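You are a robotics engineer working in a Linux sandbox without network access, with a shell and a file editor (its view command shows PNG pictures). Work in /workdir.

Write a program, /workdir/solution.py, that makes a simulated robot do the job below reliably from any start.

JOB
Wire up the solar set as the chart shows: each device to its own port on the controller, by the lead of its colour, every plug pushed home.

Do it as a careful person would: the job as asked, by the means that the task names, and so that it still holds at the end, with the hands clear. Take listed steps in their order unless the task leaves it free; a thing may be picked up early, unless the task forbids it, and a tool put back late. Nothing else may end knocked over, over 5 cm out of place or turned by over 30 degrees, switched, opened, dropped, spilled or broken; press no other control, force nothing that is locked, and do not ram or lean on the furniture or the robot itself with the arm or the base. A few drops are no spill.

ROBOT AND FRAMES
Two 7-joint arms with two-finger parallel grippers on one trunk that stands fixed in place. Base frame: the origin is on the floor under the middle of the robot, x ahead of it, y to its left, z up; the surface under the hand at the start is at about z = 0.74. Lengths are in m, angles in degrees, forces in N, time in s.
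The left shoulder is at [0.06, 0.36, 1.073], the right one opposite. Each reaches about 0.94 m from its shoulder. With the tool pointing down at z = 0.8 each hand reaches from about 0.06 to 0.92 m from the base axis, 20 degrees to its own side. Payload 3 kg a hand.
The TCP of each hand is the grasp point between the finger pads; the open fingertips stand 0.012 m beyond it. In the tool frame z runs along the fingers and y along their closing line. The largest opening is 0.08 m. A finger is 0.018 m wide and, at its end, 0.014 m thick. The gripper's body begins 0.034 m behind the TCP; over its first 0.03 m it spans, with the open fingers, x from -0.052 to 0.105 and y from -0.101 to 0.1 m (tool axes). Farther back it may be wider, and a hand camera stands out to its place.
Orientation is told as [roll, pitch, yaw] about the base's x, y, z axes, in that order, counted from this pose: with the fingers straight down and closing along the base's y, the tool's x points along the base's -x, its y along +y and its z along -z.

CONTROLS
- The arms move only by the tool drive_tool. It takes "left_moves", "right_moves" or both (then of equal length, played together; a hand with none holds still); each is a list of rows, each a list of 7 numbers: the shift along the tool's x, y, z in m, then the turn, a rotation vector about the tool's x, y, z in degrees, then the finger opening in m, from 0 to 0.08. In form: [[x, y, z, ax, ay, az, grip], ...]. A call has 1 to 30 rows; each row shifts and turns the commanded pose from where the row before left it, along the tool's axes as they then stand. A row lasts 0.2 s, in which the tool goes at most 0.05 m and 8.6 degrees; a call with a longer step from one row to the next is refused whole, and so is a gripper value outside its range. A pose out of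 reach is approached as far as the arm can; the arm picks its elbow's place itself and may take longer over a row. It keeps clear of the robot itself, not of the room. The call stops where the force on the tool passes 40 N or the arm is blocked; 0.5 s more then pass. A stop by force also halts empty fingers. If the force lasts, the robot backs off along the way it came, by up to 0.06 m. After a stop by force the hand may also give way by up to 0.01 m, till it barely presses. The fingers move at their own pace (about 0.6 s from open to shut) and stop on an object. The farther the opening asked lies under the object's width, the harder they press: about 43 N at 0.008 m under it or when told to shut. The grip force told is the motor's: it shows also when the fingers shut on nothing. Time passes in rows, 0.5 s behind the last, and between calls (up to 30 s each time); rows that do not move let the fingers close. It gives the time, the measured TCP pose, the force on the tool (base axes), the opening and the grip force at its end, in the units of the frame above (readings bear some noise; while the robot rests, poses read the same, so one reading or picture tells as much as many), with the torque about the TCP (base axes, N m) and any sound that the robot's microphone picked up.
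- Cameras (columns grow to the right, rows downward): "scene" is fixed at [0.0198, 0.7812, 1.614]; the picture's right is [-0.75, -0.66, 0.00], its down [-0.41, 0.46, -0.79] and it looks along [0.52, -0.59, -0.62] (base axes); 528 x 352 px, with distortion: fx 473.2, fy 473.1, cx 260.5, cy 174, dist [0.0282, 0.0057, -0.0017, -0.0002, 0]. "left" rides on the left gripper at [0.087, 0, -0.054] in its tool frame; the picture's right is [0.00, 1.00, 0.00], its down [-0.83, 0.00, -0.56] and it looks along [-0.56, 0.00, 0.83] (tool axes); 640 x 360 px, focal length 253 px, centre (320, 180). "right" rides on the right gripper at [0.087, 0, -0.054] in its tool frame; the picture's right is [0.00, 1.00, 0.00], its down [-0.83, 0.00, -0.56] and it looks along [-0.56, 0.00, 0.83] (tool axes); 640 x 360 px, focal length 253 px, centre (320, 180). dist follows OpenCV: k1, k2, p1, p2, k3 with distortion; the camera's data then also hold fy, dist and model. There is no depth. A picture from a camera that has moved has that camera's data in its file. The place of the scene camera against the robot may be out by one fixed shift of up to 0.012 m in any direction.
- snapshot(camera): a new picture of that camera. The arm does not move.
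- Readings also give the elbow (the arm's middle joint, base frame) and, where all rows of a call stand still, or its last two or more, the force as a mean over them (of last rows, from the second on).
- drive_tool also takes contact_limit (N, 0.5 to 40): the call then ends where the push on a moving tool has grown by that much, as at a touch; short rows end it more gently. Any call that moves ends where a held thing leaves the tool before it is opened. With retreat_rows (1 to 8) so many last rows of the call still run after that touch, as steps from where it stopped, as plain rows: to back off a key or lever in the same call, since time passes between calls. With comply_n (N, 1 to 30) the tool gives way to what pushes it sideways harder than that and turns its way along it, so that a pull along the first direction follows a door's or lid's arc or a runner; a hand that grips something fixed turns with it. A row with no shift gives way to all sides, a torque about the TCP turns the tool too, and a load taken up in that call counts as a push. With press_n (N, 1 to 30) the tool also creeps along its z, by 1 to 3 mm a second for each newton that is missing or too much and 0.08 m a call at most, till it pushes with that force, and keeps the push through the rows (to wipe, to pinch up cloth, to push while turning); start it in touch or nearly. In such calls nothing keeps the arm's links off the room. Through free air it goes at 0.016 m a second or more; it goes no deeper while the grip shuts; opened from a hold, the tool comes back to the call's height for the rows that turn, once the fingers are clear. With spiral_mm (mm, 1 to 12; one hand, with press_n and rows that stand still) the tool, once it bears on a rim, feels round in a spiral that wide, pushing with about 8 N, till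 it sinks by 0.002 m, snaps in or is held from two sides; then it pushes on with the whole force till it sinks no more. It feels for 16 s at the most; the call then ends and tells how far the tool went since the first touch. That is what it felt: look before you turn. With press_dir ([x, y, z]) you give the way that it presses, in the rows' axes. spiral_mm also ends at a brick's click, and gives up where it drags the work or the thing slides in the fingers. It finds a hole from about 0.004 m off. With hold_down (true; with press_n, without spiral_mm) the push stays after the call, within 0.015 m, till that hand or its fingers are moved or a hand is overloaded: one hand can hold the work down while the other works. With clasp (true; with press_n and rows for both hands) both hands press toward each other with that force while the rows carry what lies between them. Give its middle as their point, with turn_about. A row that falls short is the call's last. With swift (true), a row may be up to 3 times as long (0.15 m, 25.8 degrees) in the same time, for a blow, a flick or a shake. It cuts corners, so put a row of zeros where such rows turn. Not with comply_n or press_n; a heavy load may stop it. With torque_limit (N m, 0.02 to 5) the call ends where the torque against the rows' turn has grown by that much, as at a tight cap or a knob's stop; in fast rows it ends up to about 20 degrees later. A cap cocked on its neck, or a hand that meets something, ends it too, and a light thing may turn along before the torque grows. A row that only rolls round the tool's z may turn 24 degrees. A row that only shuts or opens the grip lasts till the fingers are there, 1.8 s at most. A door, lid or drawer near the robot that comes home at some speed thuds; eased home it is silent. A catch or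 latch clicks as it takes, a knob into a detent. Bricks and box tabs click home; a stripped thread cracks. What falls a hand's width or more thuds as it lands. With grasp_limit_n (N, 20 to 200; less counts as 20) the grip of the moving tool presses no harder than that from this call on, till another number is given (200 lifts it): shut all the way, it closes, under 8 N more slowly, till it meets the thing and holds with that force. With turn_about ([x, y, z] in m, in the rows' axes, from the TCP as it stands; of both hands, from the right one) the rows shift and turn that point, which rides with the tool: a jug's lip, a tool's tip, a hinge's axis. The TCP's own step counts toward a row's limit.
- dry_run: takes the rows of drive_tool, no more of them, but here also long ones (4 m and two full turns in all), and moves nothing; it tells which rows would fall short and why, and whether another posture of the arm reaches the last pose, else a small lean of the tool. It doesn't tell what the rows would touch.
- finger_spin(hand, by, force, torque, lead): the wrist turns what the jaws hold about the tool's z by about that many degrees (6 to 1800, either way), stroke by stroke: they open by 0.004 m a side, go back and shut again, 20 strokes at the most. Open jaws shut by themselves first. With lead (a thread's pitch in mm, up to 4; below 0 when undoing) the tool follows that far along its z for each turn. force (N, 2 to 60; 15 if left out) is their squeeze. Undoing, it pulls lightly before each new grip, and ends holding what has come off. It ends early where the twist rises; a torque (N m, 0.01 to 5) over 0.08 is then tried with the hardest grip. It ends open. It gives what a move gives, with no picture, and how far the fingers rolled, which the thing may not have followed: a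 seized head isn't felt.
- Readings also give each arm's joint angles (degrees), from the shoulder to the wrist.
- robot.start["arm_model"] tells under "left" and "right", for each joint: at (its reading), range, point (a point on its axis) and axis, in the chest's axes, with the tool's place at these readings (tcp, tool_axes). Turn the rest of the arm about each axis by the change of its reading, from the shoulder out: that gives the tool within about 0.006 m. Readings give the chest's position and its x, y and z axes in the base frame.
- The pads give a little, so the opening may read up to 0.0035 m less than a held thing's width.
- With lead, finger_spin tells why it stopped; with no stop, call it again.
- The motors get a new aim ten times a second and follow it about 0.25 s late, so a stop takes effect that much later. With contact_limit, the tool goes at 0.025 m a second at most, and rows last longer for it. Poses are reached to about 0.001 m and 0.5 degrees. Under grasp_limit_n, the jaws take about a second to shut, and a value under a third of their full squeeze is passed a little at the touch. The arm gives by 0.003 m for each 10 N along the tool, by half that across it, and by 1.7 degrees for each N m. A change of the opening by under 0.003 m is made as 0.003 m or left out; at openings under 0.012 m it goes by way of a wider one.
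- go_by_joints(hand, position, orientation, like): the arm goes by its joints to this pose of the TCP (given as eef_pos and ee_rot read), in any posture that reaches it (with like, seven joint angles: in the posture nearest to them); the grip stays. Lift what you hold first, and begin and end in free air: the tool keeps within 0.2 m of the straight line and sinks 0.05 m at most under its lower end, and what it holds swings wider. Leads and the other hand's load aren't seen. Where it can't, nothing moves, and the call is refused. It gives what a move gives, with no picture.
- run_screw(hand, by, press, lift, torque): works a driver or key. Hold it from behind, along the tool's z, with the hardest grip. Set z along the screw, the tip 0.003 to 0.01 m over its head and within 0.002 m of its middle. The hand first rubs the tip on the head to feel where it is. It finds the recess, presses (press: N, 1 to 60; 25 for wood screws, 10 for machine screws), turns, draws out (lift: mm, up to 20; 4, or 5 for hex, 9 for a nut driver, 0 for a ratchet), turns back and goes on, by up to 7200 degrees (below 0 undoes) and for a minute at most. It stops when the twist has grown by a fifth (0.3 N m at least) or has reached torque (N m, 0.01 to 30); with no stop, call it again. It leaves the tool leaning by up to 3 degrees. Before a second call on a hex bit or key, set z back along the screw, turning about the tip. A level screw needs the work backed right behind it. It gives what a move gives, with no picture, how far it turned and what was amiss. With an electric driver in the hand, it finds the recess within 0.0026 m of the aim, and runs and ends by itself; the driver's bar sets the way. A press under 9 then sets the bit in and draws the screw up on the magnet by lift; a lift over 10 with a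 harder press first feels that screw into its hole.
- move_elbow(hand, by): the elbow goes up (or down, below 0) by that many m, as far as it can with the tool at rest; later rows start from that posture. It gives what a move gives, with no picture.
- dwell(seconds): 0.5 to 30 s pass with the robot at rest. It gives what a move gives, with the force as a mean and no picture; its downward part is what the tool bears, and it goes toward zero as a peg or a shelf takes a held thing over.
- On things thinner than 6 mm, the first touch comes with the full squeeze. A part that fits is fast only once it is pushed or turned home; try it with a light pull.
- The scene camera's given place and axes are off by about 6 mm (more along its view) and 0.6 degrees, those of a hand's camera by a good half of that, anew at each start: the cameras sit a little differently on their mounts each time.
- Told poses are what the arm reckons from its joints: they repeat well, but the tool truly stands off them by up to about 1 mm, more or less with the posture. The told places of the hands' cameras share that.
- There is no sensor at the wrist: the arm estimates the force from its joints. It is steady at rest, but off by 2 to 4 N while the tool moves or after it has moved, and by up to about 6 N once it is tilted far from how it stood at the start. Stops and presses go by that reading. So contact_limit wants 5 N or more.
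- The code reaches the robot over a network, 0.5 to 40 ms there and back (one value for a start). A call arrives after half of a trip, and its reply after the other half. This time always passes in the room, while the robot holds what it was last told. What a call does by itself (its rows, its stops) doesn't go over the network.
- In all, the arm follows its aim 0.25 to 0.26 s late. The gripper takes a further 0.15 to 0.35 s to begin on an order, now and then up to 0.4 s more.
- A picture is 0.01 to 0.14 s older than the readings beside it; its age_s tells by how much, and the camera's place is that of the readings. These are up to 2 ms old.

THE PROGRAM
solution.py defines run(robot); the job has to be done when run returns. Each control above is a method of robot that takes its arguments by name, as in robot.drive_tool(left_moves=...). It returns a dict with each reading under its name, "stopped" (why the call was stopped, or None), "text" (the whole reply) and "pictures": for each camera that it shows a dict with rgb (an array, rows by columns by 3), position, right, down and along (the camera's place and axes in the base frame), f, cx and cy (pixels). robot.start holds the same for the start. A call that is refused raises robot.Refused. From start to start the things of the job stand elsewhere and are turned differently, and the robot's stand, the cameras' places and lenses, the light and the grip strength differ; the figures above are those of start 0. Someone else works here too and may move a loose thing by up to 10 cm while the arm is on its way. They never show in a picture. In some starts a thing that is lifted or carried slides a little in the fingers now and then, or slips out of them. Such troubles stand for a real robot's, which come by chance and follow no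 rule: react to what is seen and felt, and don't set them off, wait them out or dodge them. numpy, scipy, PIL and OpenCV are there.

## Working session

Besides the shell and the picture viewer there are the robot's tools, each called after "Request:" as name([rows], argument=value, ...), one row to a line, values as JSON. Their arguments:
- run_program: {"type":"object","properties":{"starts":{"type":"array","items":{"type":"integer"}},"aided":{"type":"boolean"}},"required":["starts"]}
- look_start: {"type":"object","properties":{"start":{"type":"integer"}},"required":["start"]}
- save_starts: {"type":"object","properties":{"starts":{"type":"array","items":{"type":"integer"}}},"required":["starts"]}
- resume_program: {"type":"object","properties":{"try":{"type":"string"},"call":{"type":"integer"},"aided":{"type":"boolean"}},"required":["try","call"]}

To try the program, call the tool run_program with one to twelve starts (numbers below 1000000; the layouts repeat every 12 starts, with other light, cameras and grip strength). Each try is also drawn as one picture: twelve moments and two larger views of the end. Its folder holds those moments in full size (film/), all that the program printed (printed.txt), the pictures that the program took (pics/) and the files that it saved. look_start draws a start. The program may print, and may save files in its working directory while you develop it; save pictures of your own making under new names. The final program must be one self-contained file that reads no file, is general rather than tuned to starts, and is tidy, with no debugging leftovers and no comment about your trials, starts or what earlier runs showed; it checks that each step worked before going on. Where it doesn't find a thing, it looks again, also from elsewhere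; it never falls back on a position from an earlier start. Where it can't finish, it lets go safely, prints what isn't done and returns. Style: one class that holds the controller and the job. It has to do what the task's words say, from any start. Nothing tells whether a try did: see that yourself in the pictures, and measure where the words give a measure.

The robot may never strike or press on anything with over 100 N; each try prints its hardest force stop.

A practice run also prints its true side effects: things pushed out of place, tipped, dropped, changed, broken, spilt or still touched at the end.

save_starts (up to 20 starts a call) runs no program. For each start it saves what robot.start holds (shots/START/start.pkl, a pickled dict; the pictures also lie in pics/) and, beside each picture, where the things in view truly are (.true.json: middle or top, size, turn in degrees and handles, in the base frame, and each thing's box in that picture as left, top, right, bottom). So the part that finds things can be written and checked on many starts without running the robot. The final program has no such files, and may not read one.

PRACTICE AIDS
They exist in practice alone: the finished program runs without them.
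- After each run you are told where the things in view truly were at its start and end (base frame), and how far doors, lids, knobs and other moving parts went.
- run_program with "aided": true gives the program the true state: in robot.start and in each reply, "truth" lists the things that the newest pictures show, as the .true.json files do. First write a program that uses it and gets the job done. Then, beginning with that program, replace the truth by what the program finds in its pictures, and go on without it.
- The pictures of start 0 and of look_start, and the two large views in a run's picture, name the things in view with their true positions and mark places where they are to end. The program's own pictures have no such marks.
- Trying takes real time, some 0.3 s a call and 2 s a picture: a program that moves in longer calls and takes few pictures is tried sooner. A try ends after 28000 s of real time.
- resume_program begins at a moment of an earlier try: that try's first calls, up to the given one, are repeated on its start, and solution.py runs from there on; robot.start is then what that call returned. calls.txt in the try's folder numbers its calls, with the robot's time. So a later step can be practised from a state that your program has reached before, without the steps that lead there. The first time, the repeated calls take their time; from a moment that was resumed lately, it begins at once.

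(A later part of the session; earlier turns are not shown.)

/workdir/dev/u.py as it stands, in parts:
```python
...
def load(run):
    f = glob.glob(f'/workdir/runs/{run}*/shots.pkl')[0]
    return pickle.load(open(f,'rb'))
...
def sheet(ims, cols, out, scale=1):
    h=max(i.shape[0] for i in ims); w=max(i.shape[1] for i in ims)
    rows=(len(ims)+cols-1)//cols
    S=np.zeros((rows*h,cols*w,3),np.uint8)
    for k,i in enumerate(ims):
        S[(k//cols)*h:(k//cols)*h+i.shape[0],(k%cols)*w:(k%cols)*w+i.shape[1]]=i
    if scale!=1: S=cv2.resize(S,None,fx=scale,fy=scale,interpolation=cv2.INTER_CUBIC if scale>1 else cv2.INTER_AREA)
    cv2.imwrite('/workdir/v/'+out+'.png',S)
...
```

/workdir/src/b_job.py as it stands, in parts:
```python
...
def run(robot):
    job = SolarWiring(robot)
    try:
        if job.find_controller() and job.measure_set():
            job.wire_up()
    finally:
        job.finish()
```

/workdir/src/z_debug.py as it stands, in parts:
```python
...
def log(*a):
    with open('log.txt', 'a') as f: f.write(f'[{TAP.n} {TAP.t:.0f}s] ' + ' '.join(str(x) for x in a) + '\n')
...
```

Request:
run_program(starts=[0,1,2,3,4,5,6,7,8,9,10,11], aided=true)

```text
start 0: the program ran to its end; ended at 1394 s after 592 calls; force stops 0; side effects: none; picture: runs/011_start0/film.png
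truly, at the start (base frame, m): red lead middle [0.611, 0.204, 0.743]; red plug middle [0.546, 0.066, 0.747], turned 66.0 degrees; red plug middle [0.59, 0.066, 0.747], turned 57.0 degrees; yellow lead middle [0.609, -0.307, 0.743]; yellow plug middle [0.566, -0.17, 0.747], turned 115.0 degrees; yellow plug middle [0.607, -0.155, 0.747], turned 100.0 degrees; blue lead middle [0.758, 0.263, 0.743]; blue plug middle [0.709, 0.131, 0.747], turned 53.0 degrees; blue plug middle [0.749, 0.111, 0.747], turned 70.0 degrees; white lead middle [0.736, -0.378, 0.743]; white plug middle [0.645, -0.259, 0.747], turned 116.0 degrees; white plug middle [0.684, -0.238, 0.747], turned 122.0 degrees; green lead middle [0.567, 0.284, 0.743]; green plug middle [0.553, 0.136, 0.747], turned 98.0 degrees; green plug middle [0.597, 0.138, 0.747], turned 120.0 degrees
truly, at the end (base frame, m): red lead middle [0.771, 0.09, 0.806]; red plug middle [0.675, 0.058, 0.792], turned 176.0 degrees; red plug middle [0.82, 0.15, 0.827], turned 139.0 degrees; yellow lead middle [0.725, 0.135, 0.824]; yellow plug middle [0.675, 0.014, 0.792], turned 0.0 degrees; yellow plug middle [0.82, 0.32, 0.788], turned 160.0 degrees; blue lead middle [0.733, -0.224, 0.799]; blue plug middle [0.675, -0.03, 0.792], turned 178.0 degrees; blue plug middle [0.819, -0.38, 0.783], turned 160.0 degrees; white lead middle [0.799, -0.069, 0.79]; white plug middle [0.675, -0.074, 0.792], turned -10.0 degrees; white plug middle [0.82, -0.03, 0.784], turned -30.0 degrees; green lead middle [0.799, -0.144, 0.809]; green plug middle [0.675, -0.118, 0.792], turned -164.0 degrees; green plug middle [0.82, -0.21, 0.798], turned -151.0 degrees; bilberry tartlet middle [0.595, 0.55, 0.752], turned -90.0 degrees
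All five leads are plugged in.
w+ w+ b+c b+ b+c b+t b+ r+ r+t r+ g+ g+t g+ y+ y+t y+ 1394s real 2271s

start 1: the program ran to its end; ended at 1639 s after 695 calls; force stops 0; side effects: none; picture: runs/011_start1/film.png
truly, at the start (base frame, m): red lead middle [0.681, 0.286, 0.743]; red plug middle [0.623, 0.147, 0.747], turned 91.0 degrees; red plug middle [0.665, 0.136, 0.747], turned 76.0 degrees; yellow lead middle [0.584, -0.29, 0.744]; yellow plug middle [0.541, -0.148, 0.747], turned 99.0 degrees; yellow plug middle [0.585, -0.142, 0.747], turned 114.0 degrees; blue lead middle [0.748, 0.261, 0.743]; blue plug middle [0.717, 0.114, 0.747], turned 73.0 degrees; blue plug middle [0.761, 0.111, 0.747], turned 62.0 degrees; white lead middle [0.574, -0.392, 0.743]; white plug middle [0.556, -0.243, 0.747], turned 86.0 degrees; white plug middle [0.6, -0.244, 0.747], turned 93.0 degrees; green lead middle [0.559, 0.198, 0.743]; green plug middle [0.524, 0.052, 0.747], turned 83.0 degrees; green plug middle [0.568, 0.048, 0.747], turned 88.0 degrees; lingonberry tartlet middle [0.675, 0.43, 0.752], turned -43.0 degrees
truly, at the end (base frame, m): red lead middle [0.808, 0.006, 0.821]; red plug middle [0.675, 0.008, 0.792], turned 110.0 degrees; red plug middle [0.82, 0.1, 0.826], turned -70.0 degrees; yellow lead middle [0.732, 0.09, 0.799]; yellow plug middle [0.675, -0.036, 0.792], turned -12.0 degrees; yellow plug middle [0.82, 0.27, 0.788], turned -40.0 degrees; blue lead middle [0.758, -0.264, 0.788]; blue plug middle [0.675, -0.08, 0.792], turned 178.0 degrees; blue plug middle [0.82, -0.43, 0.782], turned 48.0 degrees; white lead middle [0.753, -0.147, 0.789]; white plug middle [0.675, -0.124, 0.793], turned 1.0 degrees; white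 plug middle [0.82, -0.08, 0.784], turned 60.0 degrees; green lead middle [0.794, -0.184, 0.789]; green plug middle [0.675, -0.168, 0.792], turned -169.0 degrees; green plug middle [0.82, -0.26, 0.798], turned -111.0 degrees; bilberry tartlet middle [0.595, 0.5, 0.752], turned -90.0 degrees
All five leads are plugged in.
g+ g+t g+ b+ b+t b+t b+ r+ r+ y+ y-c y+t y+ w? w+t w+t w+t w+ w+c w+ 1639s real 2640s

start 2: the program ran to its end; ended at 1378 s after 584 calls; force stops 0; side effects: none; picture: runs/011_start2/film.png
truly, at the start (base frame, m): red lead middle [0.578, 0.066, 0.743]; red plug middle [0.486, -0.054, 0.747], turned -174.0 degrees; red plug middle [0.525, -0.075, 0.747], turned 62.0 degrees; yellow lead middle [0.545, -0.421, 0.743]; yellow plug middle [0.466, -0.294, 0.747], turned 114.0 degrees; yellow plug middle [0.506, -0.277, 0.747], turned 101.0 degrees; blue lead middle [0.648, 0.183, 0.744]; blue plug middle [0.637, 0.035, 0.747], turned -86.0 degrees; blue plug middle [0.681, 0.036, 0.747], turned 99.0 degrees; white lead middle [0.683, -0.488, 0.743]; white plug middle [0.598, -0.365, 0.747], turned 114.0 degrees; white plug middle [0.637, -0.345, 0.747], turned 119.0 degrees; green lead middle [0.564, 0.185, 0.743]; green plug middle [0.516, 0.045, 0.747], turned -114.0 degrees; green plug middle [0.562, 0.034, 0.747], turned -96.0 degrees; lingonberry tartlet middle [0.625, 0.38, 0.752], turned -43.0 degrees
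truly, at the end (base frame, m): red lead middle [0.724, 0.01, 0.814]; red plug middle [0.625, -0.042, 0.792], turned 175.0 degrees; red plug middle [0.77, 0.05, 0.826], turned 160.0 degrees; yellow lead middle [0.738, 0.047, 0.838]; yellow plug middle [0.77, 0.22, 0.788], turned -20.0 degrees; yellow plug middle [0.625, -0.086, 0.793], turned -1.0 degrees; blue lead middle [0.688, -0.327, 0.813]; blue plug middle [0.625, -0.131, 0.793], turned 171.0 degrees; blue plug middle [0.769, -0.48, 0.783], turned 158.0 degrees; white lead middle [0.756, -0.163, 0.801]; white plug middle [0.625, -0.174, 0.792], turned 49.0 degrees; white plug middle [0.77, -0.13, 0.784], turned -30.0 degrees; green lead middle [0.75, -0.209, 0.819]; green plug middle [0.625, -0.218, 0.792], turned -176.0 degrees; green plug middle [0.77, -0.31, 0.798], turned -110.0 degrees
All five leads are plugged in.
w+ w+ g+ g+t g+ b+ b+t b+ r+ r+t r+ y? y+t y+t y+ y+ 1378s real 2299s

start 3: the program ran to its end; ended at 1450 s after 596 calls; force stops 0; side effects: none; picture: runs/011_start3/film.png
truly, at the start (base frame, m): red lead middle [0.688, 0.279, 0.743]; red plug middle [0.623, 0.141, 0.747], turned 72.0 degrees; red plug middle [0.666, 0.135, 0.747], turned -107.0 degrees; yellow lead middle [0.547, -0.308, 0.743]; yellow plug middle [0.515, -0.162, 0.747], turned 95.0 degrees; yellow plug middle [0.559, -0.159, 0.747], turned 81.0 degrees; blue lead middle [0.738, 0.31, 0.744]; blue plug middle [0.71, 0.162, 0.747], turned -18.0 degrees; blue plug middle [0.753, 0.162, 0.747], turned 11.0 degrees; white lead middle [0.632, -0.344, 0.743]; white plug middle [0.653, -0.195, 0.747], turned 71.0 degrees; white plug middle [0.695, -0.208, 0.747], turned 77.0 degrees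; green lead middle [0.539, 0.266, 0.743]; green plug middle [0.528, 0.117, 0.747], turned 92.0 degrees; green plug middle [0.572, 0.12, 0.747], turned 97.0 degrees; lingonberry tartlet middle [0.675, 0.48, 0.752], turned -43.0 degrees
truly, at the end (base frame, m): red lead middle [0.782, 0.151, 0.834]; red plug middle [0.82, 0.15, 0.826], turned 110.0 degrees; red plug middle [0.675, 0.058, 0.792], turned 100.0 degrees; yellow lead middle [0.721, 0.138, 0.805]; yellow plug middle [0.675, 0.014, 0.792], turned -1.0 degrees; yellow plug middle [0.82, 0.32, 0.788], turned 160.0 degrees; blue lead middle [0.739, -0.226, 0.809]; blue plug middle [0.675, -0.031, 0.792], turned -172.0 degrees; blue plug middle [0.82, -0.38, 0.782], turned 139.0 degrees; white lead middle [0.803, -0.074, 0.792]; white plug middle [0.82, -0.03, 0.784], turned 151.0 degrees; white plug middle [0.676, -0.074, 0.793], turned -19.0 degrees; green lead middle [0.801, -0.13, 0.812]; green plug middle [0.676, -0.118, 0.792], turned -179.0 degrees; green plug middle [0.82, -0.21, 0.798], turned 41.0 degrees; bilberry tartlet middle [0.595, 0.55, 0.752], turned -90.0 degrees
All five leads are plugged in.
w+ w+t w+ g+ g+t g+ b+ b+t b+ r+ r+ y+ y+t y+ 1450s real 2523s

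start 4: the program ran to its end; ended at 1320 s after 558 calls; force stops 0; side effects: none; picture: runs/011_start4/film.png
truly, at the start (base frame, m): red lead middle [0.538, 0.17, 0.743]; red plug middle [0.467, 0.046, 0.747], turned 72.0 degrees; red plug middle [0.507, 0.064, 0.747], turned -134.0 degrees; yellow lead middle [0.559, -0.223, 0.743]; yellow plug middle [0.493, -0.088, 0.747], turned 108.0 degrees; yellow plug middle [0.535, -0.075, 0.747], turned 95.0 degrees; blue lead middle [0.663, 0.296, 0.743]; blue plug middle [0.636, 0.149, 0.747], turned 75.0 degrees; blue plug middle [0.68, 0.147, 0.747], turned 64.0 degrees; white lead middle [0.684, -0.369, 0.743]; white plug middle [0.647, -0.229, 0.747], turned 115.0 degrees; white plug middle [0.689, -0.216, 0.747], turned 101.0 degrees; green lead middle [0.457, 0.295, 0.743]; green plug middle [0.459, 0.145, 0.747], turned 101.0 degrees; green plug middle [0.503, 0.153, 0.747], turned 138.0 degrees; lingonberry tartlet middle [0.625, 0.48, 0.752], turned -43.0 degrees
truly, at the end (base frame, m): red lead middle [0.718, 0.102, 0.802]; red plug middle [0.625, 0.058, 0.792], turned -179.0 degrees; red plug middle [0.769, 0.149, 0.827], turned -69.0 degrees; yellow lead middle [0.676, 0.134, 0.82]; yellow plug middle [0.625, 0.014, 0.792], turned -1.0 degrees; yellow plug middle [0.771, 0.32, 0.788], turned -110.0 degrees; blue lead middle [0.754, -0.178, 0.828]; blue plug middle [0.625, -0.03, 0.792], turned -171.0 degrees; blue plug middle [0.77, -0.38, 0.782], turned -159.0 degrees; white lead middle [0.704, -0.122, 0.789]; white plug middle [0.625, -0.074, 0.793], turned -23.0 degrees; white plug middle [0.77, -0.03, 0.784], turned 63.0 degrees; green lead middle [0.743, -0.105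, 0.814]; green plug middle [0.625, -0.118, 0.793], turned -150.0 degrees; green plug middle [0.77, -0.21, 0.798], turned -137.0 degrees; bilberry tartlet middle [0.545, 0.55, 0.752], turned -90.0 degrees
All five leads are plugged in.
w+ w+t w+ g+ g+ b+ b+ r+ r- r+ y+t y+ y+t y+ 1320s real 2281s

start 5: the program ran to its end; ended at 1143 s after 498 calls; force stops 0; side effects: none; picture: runs/011_start5/film.png
truly, at the start (base frame, m): red lead middle [0.604, 0.085, 0.743]; red plug middle [0.524, -0.043, 0.747], turned 82.0 degrees; red plug middle [0.568, -0.04, 0.747], turned 109.0 degrees; yellow lead middle [0.532, -0.38, 0.743]; yellow plug middle [0.533, -0.23, 0.747], turned 82.0 degrees; yellow plug middle [0.576, -0.237, 0.747], turned 68.0 degrees; blue lead middle [0.69, 0.249, 0.743]; blue plug middle [0.64, 0.107, 0.747], turned 86.0 degrees; blue plug middle [0.683, 0.099, 0.747], turned 55.0 degrees; white lead middle [0.696, -0.446, 0.743]; white plug middle [0.706, -0.297, 0.747], turned 76.0 degrees; white plug middle [0.749, -0.306, 0.747], turned 81.0 degrees; green lead middle [0.58, 0.242, 0.743]; green plug middle [0.527, 0.103, 0.747], turned 75.0 degrees; green plug middle [0.569, 0.093, 0.747], turned 87.0 degrees; lingonberry tartlet middle [0.675, 0.38, 0.752], turned -43.0 degrees
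truly, at the end (base frame, m): red lead middle [0.772, 0.027, 0.811]; red plug middle [0.675, -0.042, 0.792], turned -178.0 degrees; red plug middle [0.819, 0.049, 0.827], turned -68.0 degrees; yellow lead middle [0.719, 0.038, 0.809]; yellow plug middle [0.675, -0.086, 0.792], turned -1.0 degrees; yellow plug middle [0.82, 0.22, 0.788], turned 69.0 degrees; blue lead middle [0.771, -0.302, 0.821]; blue plug middle [0.675, -0.13, 0.792], turned -174.0 degrees; blue plug middle [0.82, -0.48, 0.782], turned -130.0 degrees; white lead middle [0.786, -0.244, 0.817]; white plug middle [0.675, -0.174, 0.792], turned -40.0 degrees; white plug middle [0.82, -0.13, 0.785], turned -62.0 degrees; green lead middle [0.799, -0.255, 0.809]; green plug middle [0.675, -0.218, 0.792], turned 176.0 degrees; green plug middle [0.82, -0.31, 0.798], turned -150.0 degrees; bilberry tartlet middle [0.595, 0.45, 0.752], turned -90.0 degrees
All five leads are plugged in.
w+ w+ g+ g+ r+ r+ b+ b+t b+ y+ y+t y+ 1143s real 1962s

start 6: the program ran to its end; ended at 1271 s after 582 calls; force stops 0; side effects: none; picture: runs/011_start6/film.png
truly, at the start (base frame, m): red lead middle [0.428, 0.055, 0.737]; red plug middle [0.496, -0.078, 0.747], turned -107.0 degrees; red plug middle [0.532, -0.052, 0.747], turned -148.0 degrees; yellow lead middle [0.552, -0.359, 0.743]; yellow plug middle [0.472, -0.24, 0.747], turned 133.0 degrees; yellow plug middle [0.507, -0.213, 0.747], turned 118.0 degrees; blue lead middle [0.679, 0.235, 0.743]; blue plug middle [0.642, 0.089, 0.747], turned 71.0 degrees; blue plug middle [0.686, 0.084, 0.747], turned 60.0 degrees; white lead middle [0.633, -0.501, 0.743]; white plug middle [0.606, -0.353, 0.747], turned 91.0 degrees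; white plug middle [0.65, -0.352, 0.747], turned 92.0 degrees; green lead middle [0.453, 0.18, 0.742]; green plug middle [0.506, 0.04, 0.747], turned -166.0 degrees; green plug middle [0.544, 0.062, 0.747], turned -164.0 degrees; lingonberry tartlet middle [0.625, 0.38, 0.752], turned -43.0 degrees
truly, at the end (base frame, m): red lead middle [0.724, 0.011, 0.814]; red plug middle [0.625, -0.042, 0.792], turned 171.0 degrees; red plug middle [0.769, 0.05, 0.826], turned 160.0 degrees; yellow lead middle [0.541, -0.412, 0.743]; yellow plug middle [0.57, -0.284, 0.747], turned -142.0 degrees; yellow plug middle [0.514, -0.257, 0.747], turned 97.0 degrees; blue lead middle [0.728, -0.298, 0.826]; blue plug middle [0.77, -0.48, 0.782], turned 70.0 degrees; blue plug middle [0.625, -0.13, 0.792], turned -174.0 degrees; white lead middle [0.773, -0.165, 0.81]; white plug middle [0.769, -0.131, 0.785], turned 60.0 degrees; white plug middle [0.625, -0.174, 0.792], turned -40.0 degrees; green lead middle [0.742, -0.219, 0.806]; green plug middle [0.625, -0.218, 0.792], turned -120.0 degrees; green plug middle [0.769, -0.31, 0.799], turned 160.0 degrees
Not done: yellow lead at the controller, yellow lead at the panel
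w+ w+ g+ g+t g+ b+ b+t b+ r+ r+t r+ y+t y? y? y? y? y? y? y? y? y? y? y? y? 1271s real 2062s

start 7: the program ran to its end; ended at 1418 s after 584 calls; force stops 0; side effects: none; picture: runs/011_start7/film.png
truly, at the start (base frame, m): red lead middle [0.646, 0.223, 0.743]; red plug middle [0.628, 0.075, 0.747], turned 16.0 degrees; red plug middle [0.671, 0.076, 0.747], turned 90.0 degrees; yellow lead middle [0.56, -0.427, 0.743]; yellow plug middle [0.568, -0.277, 0.747], turned 79.0 degrees; yellow plug middle [0.611, -0.286, 0.747], turned 43.0 degrees; blue lead middle [0.718, 0.299, 0.743]; blue plug middle [0.681, 0.151, 0.747], turned 89.0 degrees; blue plug middle [0.725, 0.154, 0.747], turned 100.0 degrees; white lead middle [0.63, -0.27, 0.743]; white plug middle [0.532, -0.153, 0.747], turned 123.0 degrees; white plug middle [0.575, -0.143, 0.747], turned 84.0 degrees; green lead middle [0.597, 0.233, 0.744]; green plug middle [0.521, 0.112, 0.747], turned -44.0 degrees; green plug middle [0.556, 0.083, 0.747], turned 24.0 degrees; lingonberry tartlet middle [0.675, 0.43, 0.752], turned -43.0 degrees
truly, at the end (base frame, m): red lead middle [0.775, 0.101, 0.826]; red plug middle [0.82, 0.1, 0.826], turned 110.0 degrees; red plug middle [0.675, 0.008, 0.792], turned -180.0 degrees; yellow lead middle [0.724, 0.088, 0.812]; yellow plug middle [0.82, 0.27, 0.788], turned -20.0 degrees; yellow plug middle [0.675, -0.036, 0.793], turned -2.0 degrees; blue lead middle [0.784, -0.247, 0.826]; blue plug middle [0.82, -0.43, 0.782], turned 50.0 degrees; blue plug middle [0.675, -0.08, 0.792], turned 170.0 degrees; white lead middle [0.804, -0.108, 0.819]; white plug middle [0.675, -0.124, 0.792], turned 53.0 degrees; white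 plug middle [0.819, -0.081, 0.785], turned -120.0 degrees; green lead middle [0.794, -0.182, 0.813]; green plug middle [0.675, -0.168, 0.792], turned -179.0 degrees; green plug middle [0.819, -0.261, 0.799], turned 41.0 degrees; bilberry tartlet middle [0.595, 0.5, 0.752], turned -90.0 degrees
All five leads are plugged in.
w+ w+t w+ g+ g+t g+ b+ b+t b+ r+ r+ y+ y+t y+t y+ 1418s real 2407s

start 8: the program ran to its end; ended at 1436 s after 602 calls; force stops 1, the hardest at 40 N; side effects: none; picture: runs/011_start8/film.png
truly, at the start (base frame, m): red lead middle [0.554, 0.069, 0.743]; red plug middle [0.51, -0.074, 0.747], turned 101.0 degrees; red plug middle [0.554, -0.08, 0.747], turned 100.0 degrees; yellow lead middle [0.61, -0.396, 0.743]; yellow plug middle [0.537, -0.265, 0.747], turned 111.0 degrees; yellow plug middle [0.578, -0.249, 0.747], turned 98.0 degrees; blue lead middle [0.67, 0.193, 0.744]; blue plug middle [0.683, 0.05, 0.747], turned 1.0 degrees; blue plug middle [0.732, 0.051, 0.747], turned 107.0 degrees; white lead middle [0.719, -0.519, 0.743]; white plug middle [0.665, -0.379, 0.747], turned 100.0 degrees; white plug middle [0.708, -0.369, 0.747], turned 106.0 degrees; green lead middle [0.603, 0.155, 0.744]; green plug middle [0.559, 0.01, 0.747], turned 103.0 degrees; green plug middle [0.657, 0.011, 0.747], turned 43.0 degrees; lingonberry tartlet middle [0.675, 0.33, 0.752], turned -43.0 degrees
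truly, at the end (base frame, m): red lead middle [0.755, -0.126, 0.825]; red plug middle [0.676, -0.092, 0.793], turned 144.0 degrees; red plug middle [0.82, 0.0, 0.827], turned 137.0 degrees; yellow lead middle [0.741, -0.015, 0.844]; yellow plug middle [0.675, -0.136, 0.792], turned -6.0 degrees; yellow plug middle [0.819, 0.17, 0.789], turned 160.0 degrees; blue lead middle [0.804, -0.321, 0.81]; blue plug middle [0.675, -0.18, 0.793], turned 179.0 degrees; blue plug middle [0.82, -0.53, 0.782], turned -159.0 degrees; white lead middle [0.761, -0.138, 0.802]; white plug middle [0.675, -0.224, 0.792], turned 55.0 degrees; white plug middle [0.82, -0.18, 0.784], turned 62.0 degrees; green lead middle [0.75, -0.261, 0.848]; green plug middle [0.675, -0.268, 0.792], turned -130.0 degrees; green plug middle [0.82, -0.36, 0.798], turned 25.0 degrees; pie box left front ear middle [0.548, 0.566, 0.741], turned to -0.0 degrees (shut 90.0, open 0.0)
truly, parts that move: pie box left front ear turns from 90 (shut) to 0 (open) degrees: -0 at the start, -0 to -0 on the way, -0 at the end
All five leads are plugged in.
w+ w+t w+ b+ b+ r+ r+t r+ g+ g-c g+c g+c g+ y+ y+t y+ 1436s real 2775s

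start 9: the program ran to its end; ended at 1992 s after 843 calls; force stops 0; side effects: none; picture: runs/011_start9/film.png
truly, at the start (base frame, m): red lead middle [0.601, 0.247, 0.743]; red plug middle [0.559, 0.103, 0.747], turned 98.0 degrees; red plug middle [0.602, 0.097, 0.747], turned 82.0 degrees; yellow lead middle [0.613, -0.42, 0.743]; yellow plug middle [0.522, -0.302, 0.747], turned 120.0 degrees; yellow plug middle [0.56, -0.28, 0.747], turned 106.0 degrees; blue lead middle [0.709, 0.251, 0.743]; blue plug middle [0.655, 0.118, 0.747], turned 62.0 degrees; blue plug middle [0.695, 0.099, 0.747], turned 69.0 degrees; white lead middle [0.703, -0.442, 0.743]; white plug middle [0.651, -0.302, 0.747], turned 100.0 degrees; white plug middle [0.694, -0.293, 0.747], turned 105.0 degrees; green lead middle [0.471, 0.124, 0.743]; green plug middle [0.47, -0.026, 0.747], turned 96.0 degrees; green plug middle [0.513, -0.019, 0.747], turned 101.0 degrees; lingonberry tartlet middle [0.625, 0.43, 0.752], turned -43.0 degrees
truly, at the end (base frame, m): red lead middle [0.725, 0.02, 0.792]; red plug middle [0.593, 0.059, 0.748], turned -122.0 degrees; red plug middle [0.625, 0.008, 0.793], turned 170.0 degrees; yellow lead middle [0.67, 0.091, 0.803]; yellow plug middle [0.625, -0.036, 0.792], turned -6.0 degrees; yellow plug middle [0.769, 0.27, 0.789], turned 141.0 degrees; blue lead middle [0.676, -0.28, 0.795]; blue plug middle [0.625, -0.081, 0.793], turned -172.0 degrees; blue plug middle [0.77, -0.431, 0.782], turned 125.0 degrees; white lead middle [0.754, -0.116, 0.803]; white plug middle [0.625, -0.124, 0.792], turned 54.0 degrees; white plug middle [0.77, -0.08, 0.784], turned -30.0 degrees; green lead middle [0.75, -0.157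, 0.82]; green plug middle [0.626, -0.168, 0.792], turned -145.0 degrees; green plug middle [0.77, -0.26, 0.799], turned -109.0 degrees; bilberry tartlet middle [0.545, 0.5, 0.752], turned -90.0 degrees
truly, parts that move: pie box front wall turns from 90 (shut) to 0 (open) degrees: -0 at the start, -0 to -0 on the way, -0 at the end; pie box inner wall turns from 90 (shut) to 0 (open) degrees: -0 at the start, -0 to -0 on the way, -0 at the end
Not done: red lead at the battery
Traceback (most recent call last):
  File "solution.py", line 1271, in run
    try: _run(TAP)
         ~~~~^^^^^
  File "solution.py", line 1171, in run
    job.wire_up()
    ~~~~~~~~~~~^^
  File "solution.py", line 1152, in wire_up
    if not self.advance(todo[0]):
           ~~~~~~~~~~~~^^^^^^^^^
  File "solution.py", line 1236, in advance
    if len(STEPS) >= 24: raise RuntimeError('too many steps')
                         ^^^^^^^^^^^^^^^^^^^^^^^^^^^^^^^^^^^^
RuntimeError: too many steps

w+ w+t w+ g+ g+t g+ b+c b+ b+t b+ r- r- r+t r+ r-t r-t y+ y+t y+ r-t r-t r-t r-t r-t 1992s real 3212s

start 10: the program ran to its end; ended at 1573 s after 733 calls; force stops 0; side effects: none; picture: runs/011_start10/film.png
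truly, at the start (base frame, m): red lead middle [0.607, 0.189, 0.744]; red plug middle [0.636, 0.051, 0.748], turned -69.0 degrees; red plug middle [0.676, 0.048, 0.747], turned 112.0 degrees; yellow lead middle [0.546, -0.481, 0.743]; yellow plug middle [0.569, -0.333, 0.747], turned 73.0 degrees; yellow plug middle [0.611, -0.346, 0.747], turned 41.0 degrees; blue lead middle [0.731, 0.188, 0.743]; blue plug middle [0.712, 0.039, 0.747], turned 78.0 degrees; blue plug middle [0.755, 0.04, 0.747], turned 66.0 degrees; white lead middle [0.638, -0.349, 0.743]; white plug middle [0.551, -0.224, 0.747], turned 120.0 degrees; white plug middle [0.594, -0.217, 0.747], turned 83.0 degrees; green lead middle [0.624, 0.155, 0.744]; green plug middle [0.541, 0.021, 0.747], turned -5.0 degrees; green plug middle [0.59, 0.018, 0.747], turned -9.0 degrees; lingonberry tartlet middle [0.675, 0.38, 0.752], turned -43.0 degrees
truly, at the end (base frame, m): red lead middle [0.621, 0.18, 0.743]; red plug middle [0.659, 0.032, 0.747], turned 98.0 degrees; red plug middle [0.675, 0.048, 0.747], turned -52.0 degrees; yellow lead middle [0.735, 0.044, 0.8]; yellow plug middle [0.82, 0.22, 0.788], turned -20.0 degrees; yellow plug middle [0.675, -0.086, 0.792], turned -31.0 degrees; blue lead middle [0.753, -0.31, 0.807]; blue plug middle [0.675, -0.13, 0.792], turned 162.0 degrees; blue plug middle [0.82, -0.48, 0.782], turned 141.0 degrees; white lead middle [0.793, -0.164, 0.789]; white plug middle [0.675, -0.174, 0.792], turned -41.0 degrees; white plug middle [0.82, -0.131, 0.785], turned 60.0 degrees; green lead middle [0.768, -0.284, 0.793]; green plug middle [0.675, -0.218, 0.792], turned 176.0 degrees; green plug middle [0.82, -0.311, 0.799], turned 40.0 degrees; bilberry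 tartlet middle [0.595, 0.45, 0.752], turned -90.0 degrees
Not done: red lead at the controller, red lead at the battery
Traceback (most recent call last):
  File "solution.py", line 1271, in run
    try: _run(TAP)
         ~~~~^^^^^
  File "solution.py", line 1171, in run
    job.wire_up()
    ~~~~~~~~~~~^^
  File "solution.py", line 1152, in wire_up
    if not self.advance(todo[0]):
           ~~~~~~~~~~~~^^^^^^^^^
  File "solution.py", line 1236, in advance
    if len(STEPS) >= 24: raise RuntimeError('too many steps')
                         ^^^^^^^^^^^^^^^^^^^^^^^^^^^^^^^^^^^^
RuntimeError: too many steps

w+ w+t w+ g+ g+t g+ b- b+c b+ b+t b+ r? r-t r? r- y+ y+t y+ r- r? r- r? r? r-c 1573s real 2345s

start 11: the program ran to its end; ended at 1528 s after 626 calls; force stops 0; side effects: none; picture: runs/011_start11/film.png
truly, at the start (base frame, m): red lead middle [0.581, 0.282, 0.743]; red plug middle [0.626, 0.139, 0.747], turned 132.0 degrees; red plug middle [0.666, 0.159, 0.747], turned 116.0 degrees; yellow lead middle [0.469, -0.266, 0.735]; yellow plug middle [0.533, -0.132, 0.747], turned -64.0 degrees; yellow plug middle [0.57, -0.156, 0.747], turned -40.0 degrees; blue lead middle [0.733, 0.279, 0.743]; blue plug middle [0.71, 0.131, 0.747], turned 77.0 degrees; blue plug middle [0.754, 0.131, 0.747], turned 65.0 degrees; white lead middle [0.647, -0.364, 0.743]; white plug middle [0.648, -0.214, 0.747], turned 79.0 degrees; white plug middle [0.691, -0.221, 0.747], turned 84.0 degrees; green lead middle [0.48, 0.19, 0.74]; green plug middle [0.514, 0.044, 0.747], turned -135.0 degrees; green plug middle [0.555, 0.061, 0.747], turned -162.0 degrees; lingonberry tartlet middle [0.675, 0.48, 0.752], turned -43.0 degrees
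truly, at the end (base frame, m): red lead middle [0.787, 0.161, 0.828]; red plug middle [0.675, 0.058, 0.792], turned 126.0 degrees; red plug middle [0.82, 0.15, 0.826], turned -70.0 degrees; yellow lead middle [0.735, 0.115, 0.84]; yellow plug middle [0.675, 0.014, 0.792], turned -6.0 degrees; yellow plug middle [0.819, 0.319, 0.789], turned 139.0 degrees; blue lead middle [0.791, -0.197, 0.823]; blue plug middle [0.676, -0.03, 0.793], turned 132.0 degrees; blue plug middle [0.82, -0.38, 0.782], turned 26.0 degrees; white lead middle [0.807, -0.092, 0.801]; white plug middle [0.82, -0.03, 0.784], turned 61.0 degrees; white plug middle [0.675, -0.074, 0.793], turned -31.0 degrees; green lead middle [0.729, -0.093, 0.844]; green plug middle [0.675, -0.118, 0.792], turned -129.0 degrees; green plug middle [0.82, -0.209, 0.799], turned -68.0 degrees; bilberry tartlet middle [0.595, 0.55, 0.752], turned -90.0 degrees
All five leads are plugged in.
w+ w+t w+ g+ g+t g+ b+ b+c b- b+ r+ r+ y+ y+t y+ 1528s real 2936s
```

```bash
cd /workdir && cat > lg.sh <<'EOF'
#!/bin/bash
# usage: lg.sh run fromcall tocall [width]
awk -v a=${2:-0} -v b=${3:-99999} '{n=substr($1,2)+0; if(n>=a && n<=b) print}' /workdir/runs/$1/log.txt | grep -v -E "shut 0.013|force on the tool changed|=> .* True" | sed -e 's/, /,/g; s/ missing \[\]//; s/ spill 0.0[0-9]//; s/ open 0.013[0-9]//; s/drive_tool //; s/    */ /; s/contact_limit/cl/; s/ it sank and bears again.*//' | cut -c1-${4:-190}
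EOF
./lg.sh 011_start6 440 520; echo; ./lg.sh 011_start9 380 620 | grep -v -E "touches|SPIRAL.*snap"; echo;  ./lg.sh 011_start10 240 800 | grep -v -E "touches|SPIRAL.*snap"
```

```text
[443 1046s] REFUSED go_by_joints {'hand': 'right','position': [0.642,-0.422,0.981],'orientation': [0.0,24.0,0.0],'like': [49.195,62.207,-81.481,89.644,47.586,101.96,-37.082]} it found no way
[452 1055s] SURVEY y[-153,-110,7]@127 y[-118,-84,7]@127
[452 1055s] TRANSFER yellow right [-153,-110,7] style (-20,0,0.004,0.003) to [-55,-180,7] @127 gcost 0.9 cost 13.0
[465 1084s] held True [3.8,0.0,10.0] true [5.2,-0.0,9.2] fill 0.99
[481 1124s] SURVEY y[-55,-155,7]@98 y[-110,-128,7]@109
[481 1124s] => yellow None
[489 1134s] SURVEY y[-55,-156,7]@98 y[-110,-128,7]@108
[489 1134s] => yellow None
[497 1145s] SURVEY y[-55,-155,7]@98 y[-110,-128,7]@108
[497 1145s] => yellow None
[505 1157s] SURVEY y[-55,-156,7]@98 y[-110,-128,7]@109
[505 1157s] => yellow None
[513 1168s] SURVEY y[-55,-156,7]@98 y[-110,-128,7]@109
[513 1168s] => yellow None

[382 915s] insert True depth 10.0 off [1.9,1.0,-9.2] 22s F [-1.8,1.2,2.9]
[395 937s] SURVEY r[-66,183,7]@-98 r[-22,177,7]@-98 y[-65,-200,7]@119 y[-104,-221,7]@120
[395 937s] CONNECT ('red','port') left [-66,183,7] style (-45,0,0.01,0.003) 0.03 gcost 0.8 cost 4.1 yaw 82->-70
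[408 966s] held True [10.2,0.0,10.7] true [8.8,-0.9,10.5] fill 1.00
[419 1002s] SPIRAL 7.1s depth 5.3 went [' [-0.0022,0.002,-0.0033]']  F [2.4,1.8,-1.4] rot [2.1,-2.5,-1.8] 
[429 1032s] SPIRAL 9.9s depth 6.3 went [' [-0.0006,0.0011,-0.0041]']  F [2.2,0.3,-2.9] rot [1.2,-2.9,-0.1] 
[439 1072s] SPIRAL 17.3s depth 5.4 went [' [0.0007,0.0023,-0.0022]']  F [-12.1,0.0,5.9] rot [-1.9,-0.2,1.9]  chest axes: [[1.0,0.0,0.0005],[0.0,1.0,0.0],[-0.0005,0.0,1.0]]
[449 1104s] SPIRAL 7.0s depth 3.8 went [' [-0.0023,0.0018,-0.0018]']  F [2.9,1.8,-0.2] rot [2.8,-2.4,-4.0] 
[460 1150s] SPIRAL 17.3s depth 4.2 went [' [0.0006,0.003,-0.0017]']  F [3.1,14.4,5.7] rot [-0.2,-0.2,-3.2]  chest axes: [[1.0,0.0,0.0001],[0.0,1.0,-0.0002],[-0.0001,0.0002,1.0]]
[461 1152s] move failed left off [-3.1,-6.8,-4.0] 0 0 goal [-5,109,80] -73 F [3.1,2.1,-3.3] q [-32,67,53,115,-58,3,-24]
[463 1152s] insert False depth -8.0 off [-5.7,-3.4,5.6] 173s F [3.1,2.1,-3.3]
[468 1169s] move failed left off [0.3,0.6,8.4] 0 0 goal [-64,193,19] 82 F [1.8,2.0,-0.1] q [-28,49,46,124,35,22,55]
[471 1181s] => red False
[481 1191s] SURVEY r[-62,143,7]@-86 r[-61,188,14]@-101 y[-65,-200,7]@119 y[-104,-222,7]@120
[481 1191s] CONNECT ('red','port') left [-61,188,14] style (-40,0,0.007,0.003) 0.03 gcost 1.8 cost 8.2 yaw 79->-90
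[494 1218s] held False [5.2,0.0,10.8] true [5.7,-0.1,9.8] fill 0.99 spill 0.11
[496 1222s] take failed fill 0.99 spill 0.11 [0.5,0.1,-0.0]
[499 1234s] => red False
[509 1244s] SURVEY r[-62,144,7]@-85 r[-58,184,7]@-100 y[-65,-200,7]@119 y[-104,-222,7]@119
[509 1244s] TRANSFER red right [-62,144,7] style (0,0,0.0,0.003) to [-130,120,7] @-85 gcost 1.1 cost 6.4
[522 1276s] held True [-0.0,0.0,7.9] true [0.9,-0.2,7.6] fill 0.95 open 0.013
[538 1313s] SURVEY r[-130,118,7]@-86 r[-48,162,7]@-97 y[-65,-200,7]@119 y[-104,-222,7]@119
[538 1313s] CONNECT ('red','port') right [-130,118,7] style (-45,0,0.007,0.003) 0.03 gcost 1.3 cost 4.7 yaw 94->-10
[551 1339s] held True [6.0,0.0,10.8] true [6.6,-0.5,10.5] fill 1.00
[561 1372s] insert True depth 9.7 off [-0.4,0.2,-8.5] 20s F [1.7,0.5,1.3]
[574 1393s] SURVEY r[-32,139,7]@148 y[-65,-201,7]@119 y[-104,-222,7]@120
[574 1393s] TRANSFER red left [-32,139,7] style (15,-28,0.0,0.003) to [-80,320,7] @109 gcost 6.5 cost 10.1
[583 1418s] move failed left off [0.6,-0.0,29.1] 0 1 goal [-30,137,17] -55 F [1.9,1.6,-2.3] q [-10,44,34,118,-47,17,2]
[583 1418s] take failed fill 0.96 [2.3,-1.6,-0.0]
[586 1428s] => red False
[596 1439s] SURVEY r[-32,139,7]@148 y[-65,-200,7]@119 y[-104,-222,7]@120
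[596 1439s] TRANSFER red left [-32,139,7] style (15,-28,0.0,0.003) to [-80,345,7] @107 gcost 9.9 cost 13.0
[605 1461s] move failed left off [0.1,-0.2,29.5] 0 0 goal [-30,137,17] -55 F [1.2,1.8,-3.1] q [-9,43,34,118,-46,17,3]
[605 1461s] take failed fill 0.95 [2.2,-1.9,-0.0]
[608 1472s] => red False
[618 1482s] SURVEY r[-32,139,7]@148 y[-65,-200,7]@119 y[-104,-222,7]@120
[618 1482s] CONNECT ('yellow','port') right [-104,-222,7] style (-45,0,0.007,0.003) 0.023 gcost 2.7 cost 10.5 yaw -60->-5

[243 547s] held True [6.5,0.0,10.9] true [7.2,-0.0,10.9] fill 1.00
[253 583s] insert True depth 9.7 off [0.2,0.4,-7.2] 20s F [-3.4,-1.3,5.8]
[266 606s] SURVEY y[-107,-204,7]@73 y[-66,-218,7]@73 b[81,170,7]@-88 b[37,170,7]@-89 missing ['red']
[266 606s] CONNECT ('blue','port') left [37,170,7] style (-45,28,0.01,0.0055) 0.034 gcost 11.2 cost 14.8 yaw 119->0
[275 630s] move failed left off [1.1,-0.6,5.8] -360 0 goal [36,179,20] 120 F [-2.4,-2.0,-0.9] q [3,55,29,94,78,9,57]
[275 630s] take failed fill 1.00 [-0.4,-1.1,0.0]
[278 642s] => blue False
[288 652s] SURVEY y[-66,-218,7]@73 y[-107,-204,7]@74 b[81,170,7]@-88 b[37,169,7]@-89 missing ['red']
[288 652s] TRANSFER blue left [37,169,7] style cable 0.100 to [45,220,7] @-89 gcost 4.2 cost 10.2
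[296 677s] shut 0.0023 42.7
[312 713s] SURVEY r[-13,168,13]@-93 y[-107,-204,7]@73 y[-66,-218,7]@73 b[39,220,7]@-88 b[78,200,7]@-89 missing ['red']
[312 713s] CONNECT ('blue','port') left [39,220,7] style (-45,0,0.01,0.003) 0.023 gcost 1.9 cost 5.2 yaw 92->-20
[325 742s] held True [9.6,0.0,10.9] true [8.7,-0.3,10.9] fill 1.00
[335 778s] insert True depth 9.6 off [-0.5,0.2,-9.4] 20s F [-0.6,-3.8,-1.5]
[348 800s] SURVEY y[-107,-204,7]@73 y[-66,-218,7]@73 b[99,138,7]@-37 missing ['red']
[348 800s] TRANSFER blue left [99,138,7] style (-20,28,0.009,0.003) to [-105,270,7] @111 gcost 4.4 cost 12.9
[361 832s] held True [11.2,0.0,11.6] true [11.1,-0.2,10.2] fill 0.00 spill 1.00
[377 877s] SURVEY y[-107,-204,7]@73 y[-66,-218,7]@73 b[-105,278,7]@104 missing ['red']
[377 877s] CONNECT ('blue','device') right [-105,278,7] style (-45,15,0.007,0.003) 0.036 gcost 0.9 cost 2.9 yaw -61->-40
[390 904s] held True [6.6,0.0,10.7] true [8.6,-0.1,10.8] fill 1.00
[401 958s] insert True depth 9.8 off [0.1,0.9,-5.3] 19s F [-0.7,-1.3,4.3]
[414 981s] SURVEY y[-66,-218,7]@73 y[-107,-204,7]@73 missing ['red']
[424 991s] SURVEY y[-107,-204,7]@73 y[-66,-218,7]@74 missing ['red']
[424 991s] => red None
[434 1001s] SURVEY y[-107,-204,7]@72 y[-66,-218,7]@72 missing ['red']
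[444 1011s] SURVEY r[-16,171,18]@94 y[-107,-204,7]@73 y[-66,-218,7]@72 missing ['red']
[444 1011s] TRANSFER red left [-16,171,18] style (0,15,0.0,0.0055) to [-30,270,7] @94 gcost 6.9 cost 10.5
[450 1029s] take failed fill 0.72 spill 0.42 [3.4,7.5,2.0]
[453 1039s] => red False
[463 1049s] SURVEY y[-107,-204,7]@73 y[-66,-218,7]@73 missing ['red']
[473 1059s] SURVEY y[-107,-204,7]@73 y[-66,-218,7]@73 missing ['red']
[473 1059s] => red None
[483 1069s] SURVEY r[-13,168,13]@-92 y[-107,-204,7]@73 y[-66,-218,7]@73 missing ['red']
[483 1069s] CONNECT ('red','port') left [-13,168,13] style (-45,0,0.01,0.0055) 0.03 gcost 7.6 cost 9.2 yaw 88->-5
[489 1084s] take failed fill 0.83 spill 0.51 [2.0,-2.9,-0.3]
[492 1094s] => red False
[502 1104s] SURVEY r[-13,168,12]@-92 y[-107,-204,7]@73 y[-66,-218,7]@73 missing ['red']
[502 1104s] CONNECT ('yellow','port') right [-66,-218,7] style (-45,0,0.01,0.003) 0.03 gcost 1.2 cost 2.8 yaw -107->-30
[515 1133s] held True [10.7,0.0,11.0] true [11.0,0.4,10.4] fill 1.00
[525 1171s] insert True depth 9.9 off [-0.6,1.0,-8.0] 19s F [0.9,0.0,-0.6]
[538 1192s] SURVEY y[-136,-175,7]@-169 missing ['red']
[538 1192s] TRANSFER yellow right [-136,-175,7] style (-20,0,0.004,0.003) to [-130,270,7] @120 gcost 0.0 cost 5.8
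[551 1220s] held True [4.5,0.0,10.5] true [4.6,-0.6,10.6] fill 0.99
[567 1272s] SURVEY y[-130,269,7]@106 missing ['red']
[567 1272s] CONNECT ('yellow','device') left [-130,269,7] style (-45,0,0.007,0.003) 0.03 gcost 0.2 cost 2.3 yaw -74->-20
[580 1298s] held True [6.8,0.0,10.2] true [6.8,-0.3,9.7] fill 1.00
[590 1337s] insert True depth 10.0 off [-0.8,-0.1,-9.3] 20s F [-1.6,-1.8,2.0]
[603 1360s] SURVEY r[-13,168,13]@-92 missing ['red']
[603 1360s] CONNECT ('red','port') right [-13,168,13] style (-45,28,0.007,0.0055) 0.041 gcost 13.8 cost 21.5 yaw 116->-15
[609 1385s] take failed fill 0.88 spill 0.56 [1.1,-2.7,-0.1]
[612 1395s] => red False
[622 1406s] SURVEY  missing ['red']
[632 1416s] SURVEY  missing ['red']
[632 1416s] => red None
[642 1426s] SURVEY  missing ['red']
[652 1437s] SURVEY r[-12,167,11]@-100 missing ['red']
[652 1437s] CONNECT ('red','port') left [-12,167,11] style (-40,0,0.01,0.003) 0.03 gcost 9.5 cost 22.6 yaw 80->-75
[658 1459s] take failed fill 0.89 spill 0.47 [2.5,-1.1,-0.3]
[661 1469s] => red False
[671 1480s] SURVEY  missing ['red']
[681 1489s] SURVEY  missing ['red']
[681 1489s] => red None
[691 1498s] SURVEY  missing ['red']
[701 1507s] SURVEY  missing ['red']
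[701 1507s] => red None
[711 1516s] SURVEY r[-13,168,12]@-93 missing ['red']
[711 1516s] TRANSFER red left [-13,168,12] style cable 0.139 to [-80,220,7] @-93 gcost 7.1 cost 21.9
[718 1543s] move failed left off [0.6,-0.7,3.0] 0 0 goal [-27,293,13] -76 F [0.2,-0.1,0.8] q [7,42,11,108,-14,30,-48]
[721 1555s] => red False
[731 1566s] SURVEY r[-16,164,14]@-80 missing ['red']
[733 1573s] Traceback (most recent call last):
```

```bash
cd /workdir/dev && python3 - <<'EOF'
from off import *
def crop(run,n,k,box=None):
    f=glob.glob(f'/workdir/runs/{run}/k{n:04d}*')[0];d=pickle.load(open(f,'rb'))
    im=np.ascontiguousarray(cv2.imdecode(d['views'][k]['rgb'],1)[::-1,::-1,::-1]);cv2.putText(im,f'{run[-2:]}:{n}',(5,350),0,0.7,(0,255,255),2);return im
def best(run,n,y):
    f=glob.glob(f'/workdir/runs/{run}/k{n:04d}*')[0];d=pickle.load(open(f,'rb'))
    return crop(run,n,int(np.argmin([abs(w['position'][1]-d['state']['centre'][1]-y) for w in d['views']])))
sheet([best('011_start6',481,-0.06),best('011_start9',574,0.06),crop('011_start9',583,0),best('011_start10',64,0.06),best('011_start10',414,0.06),crop('011_start10',489,0)],3,'a')
EOF
```

```text
(no output)
```

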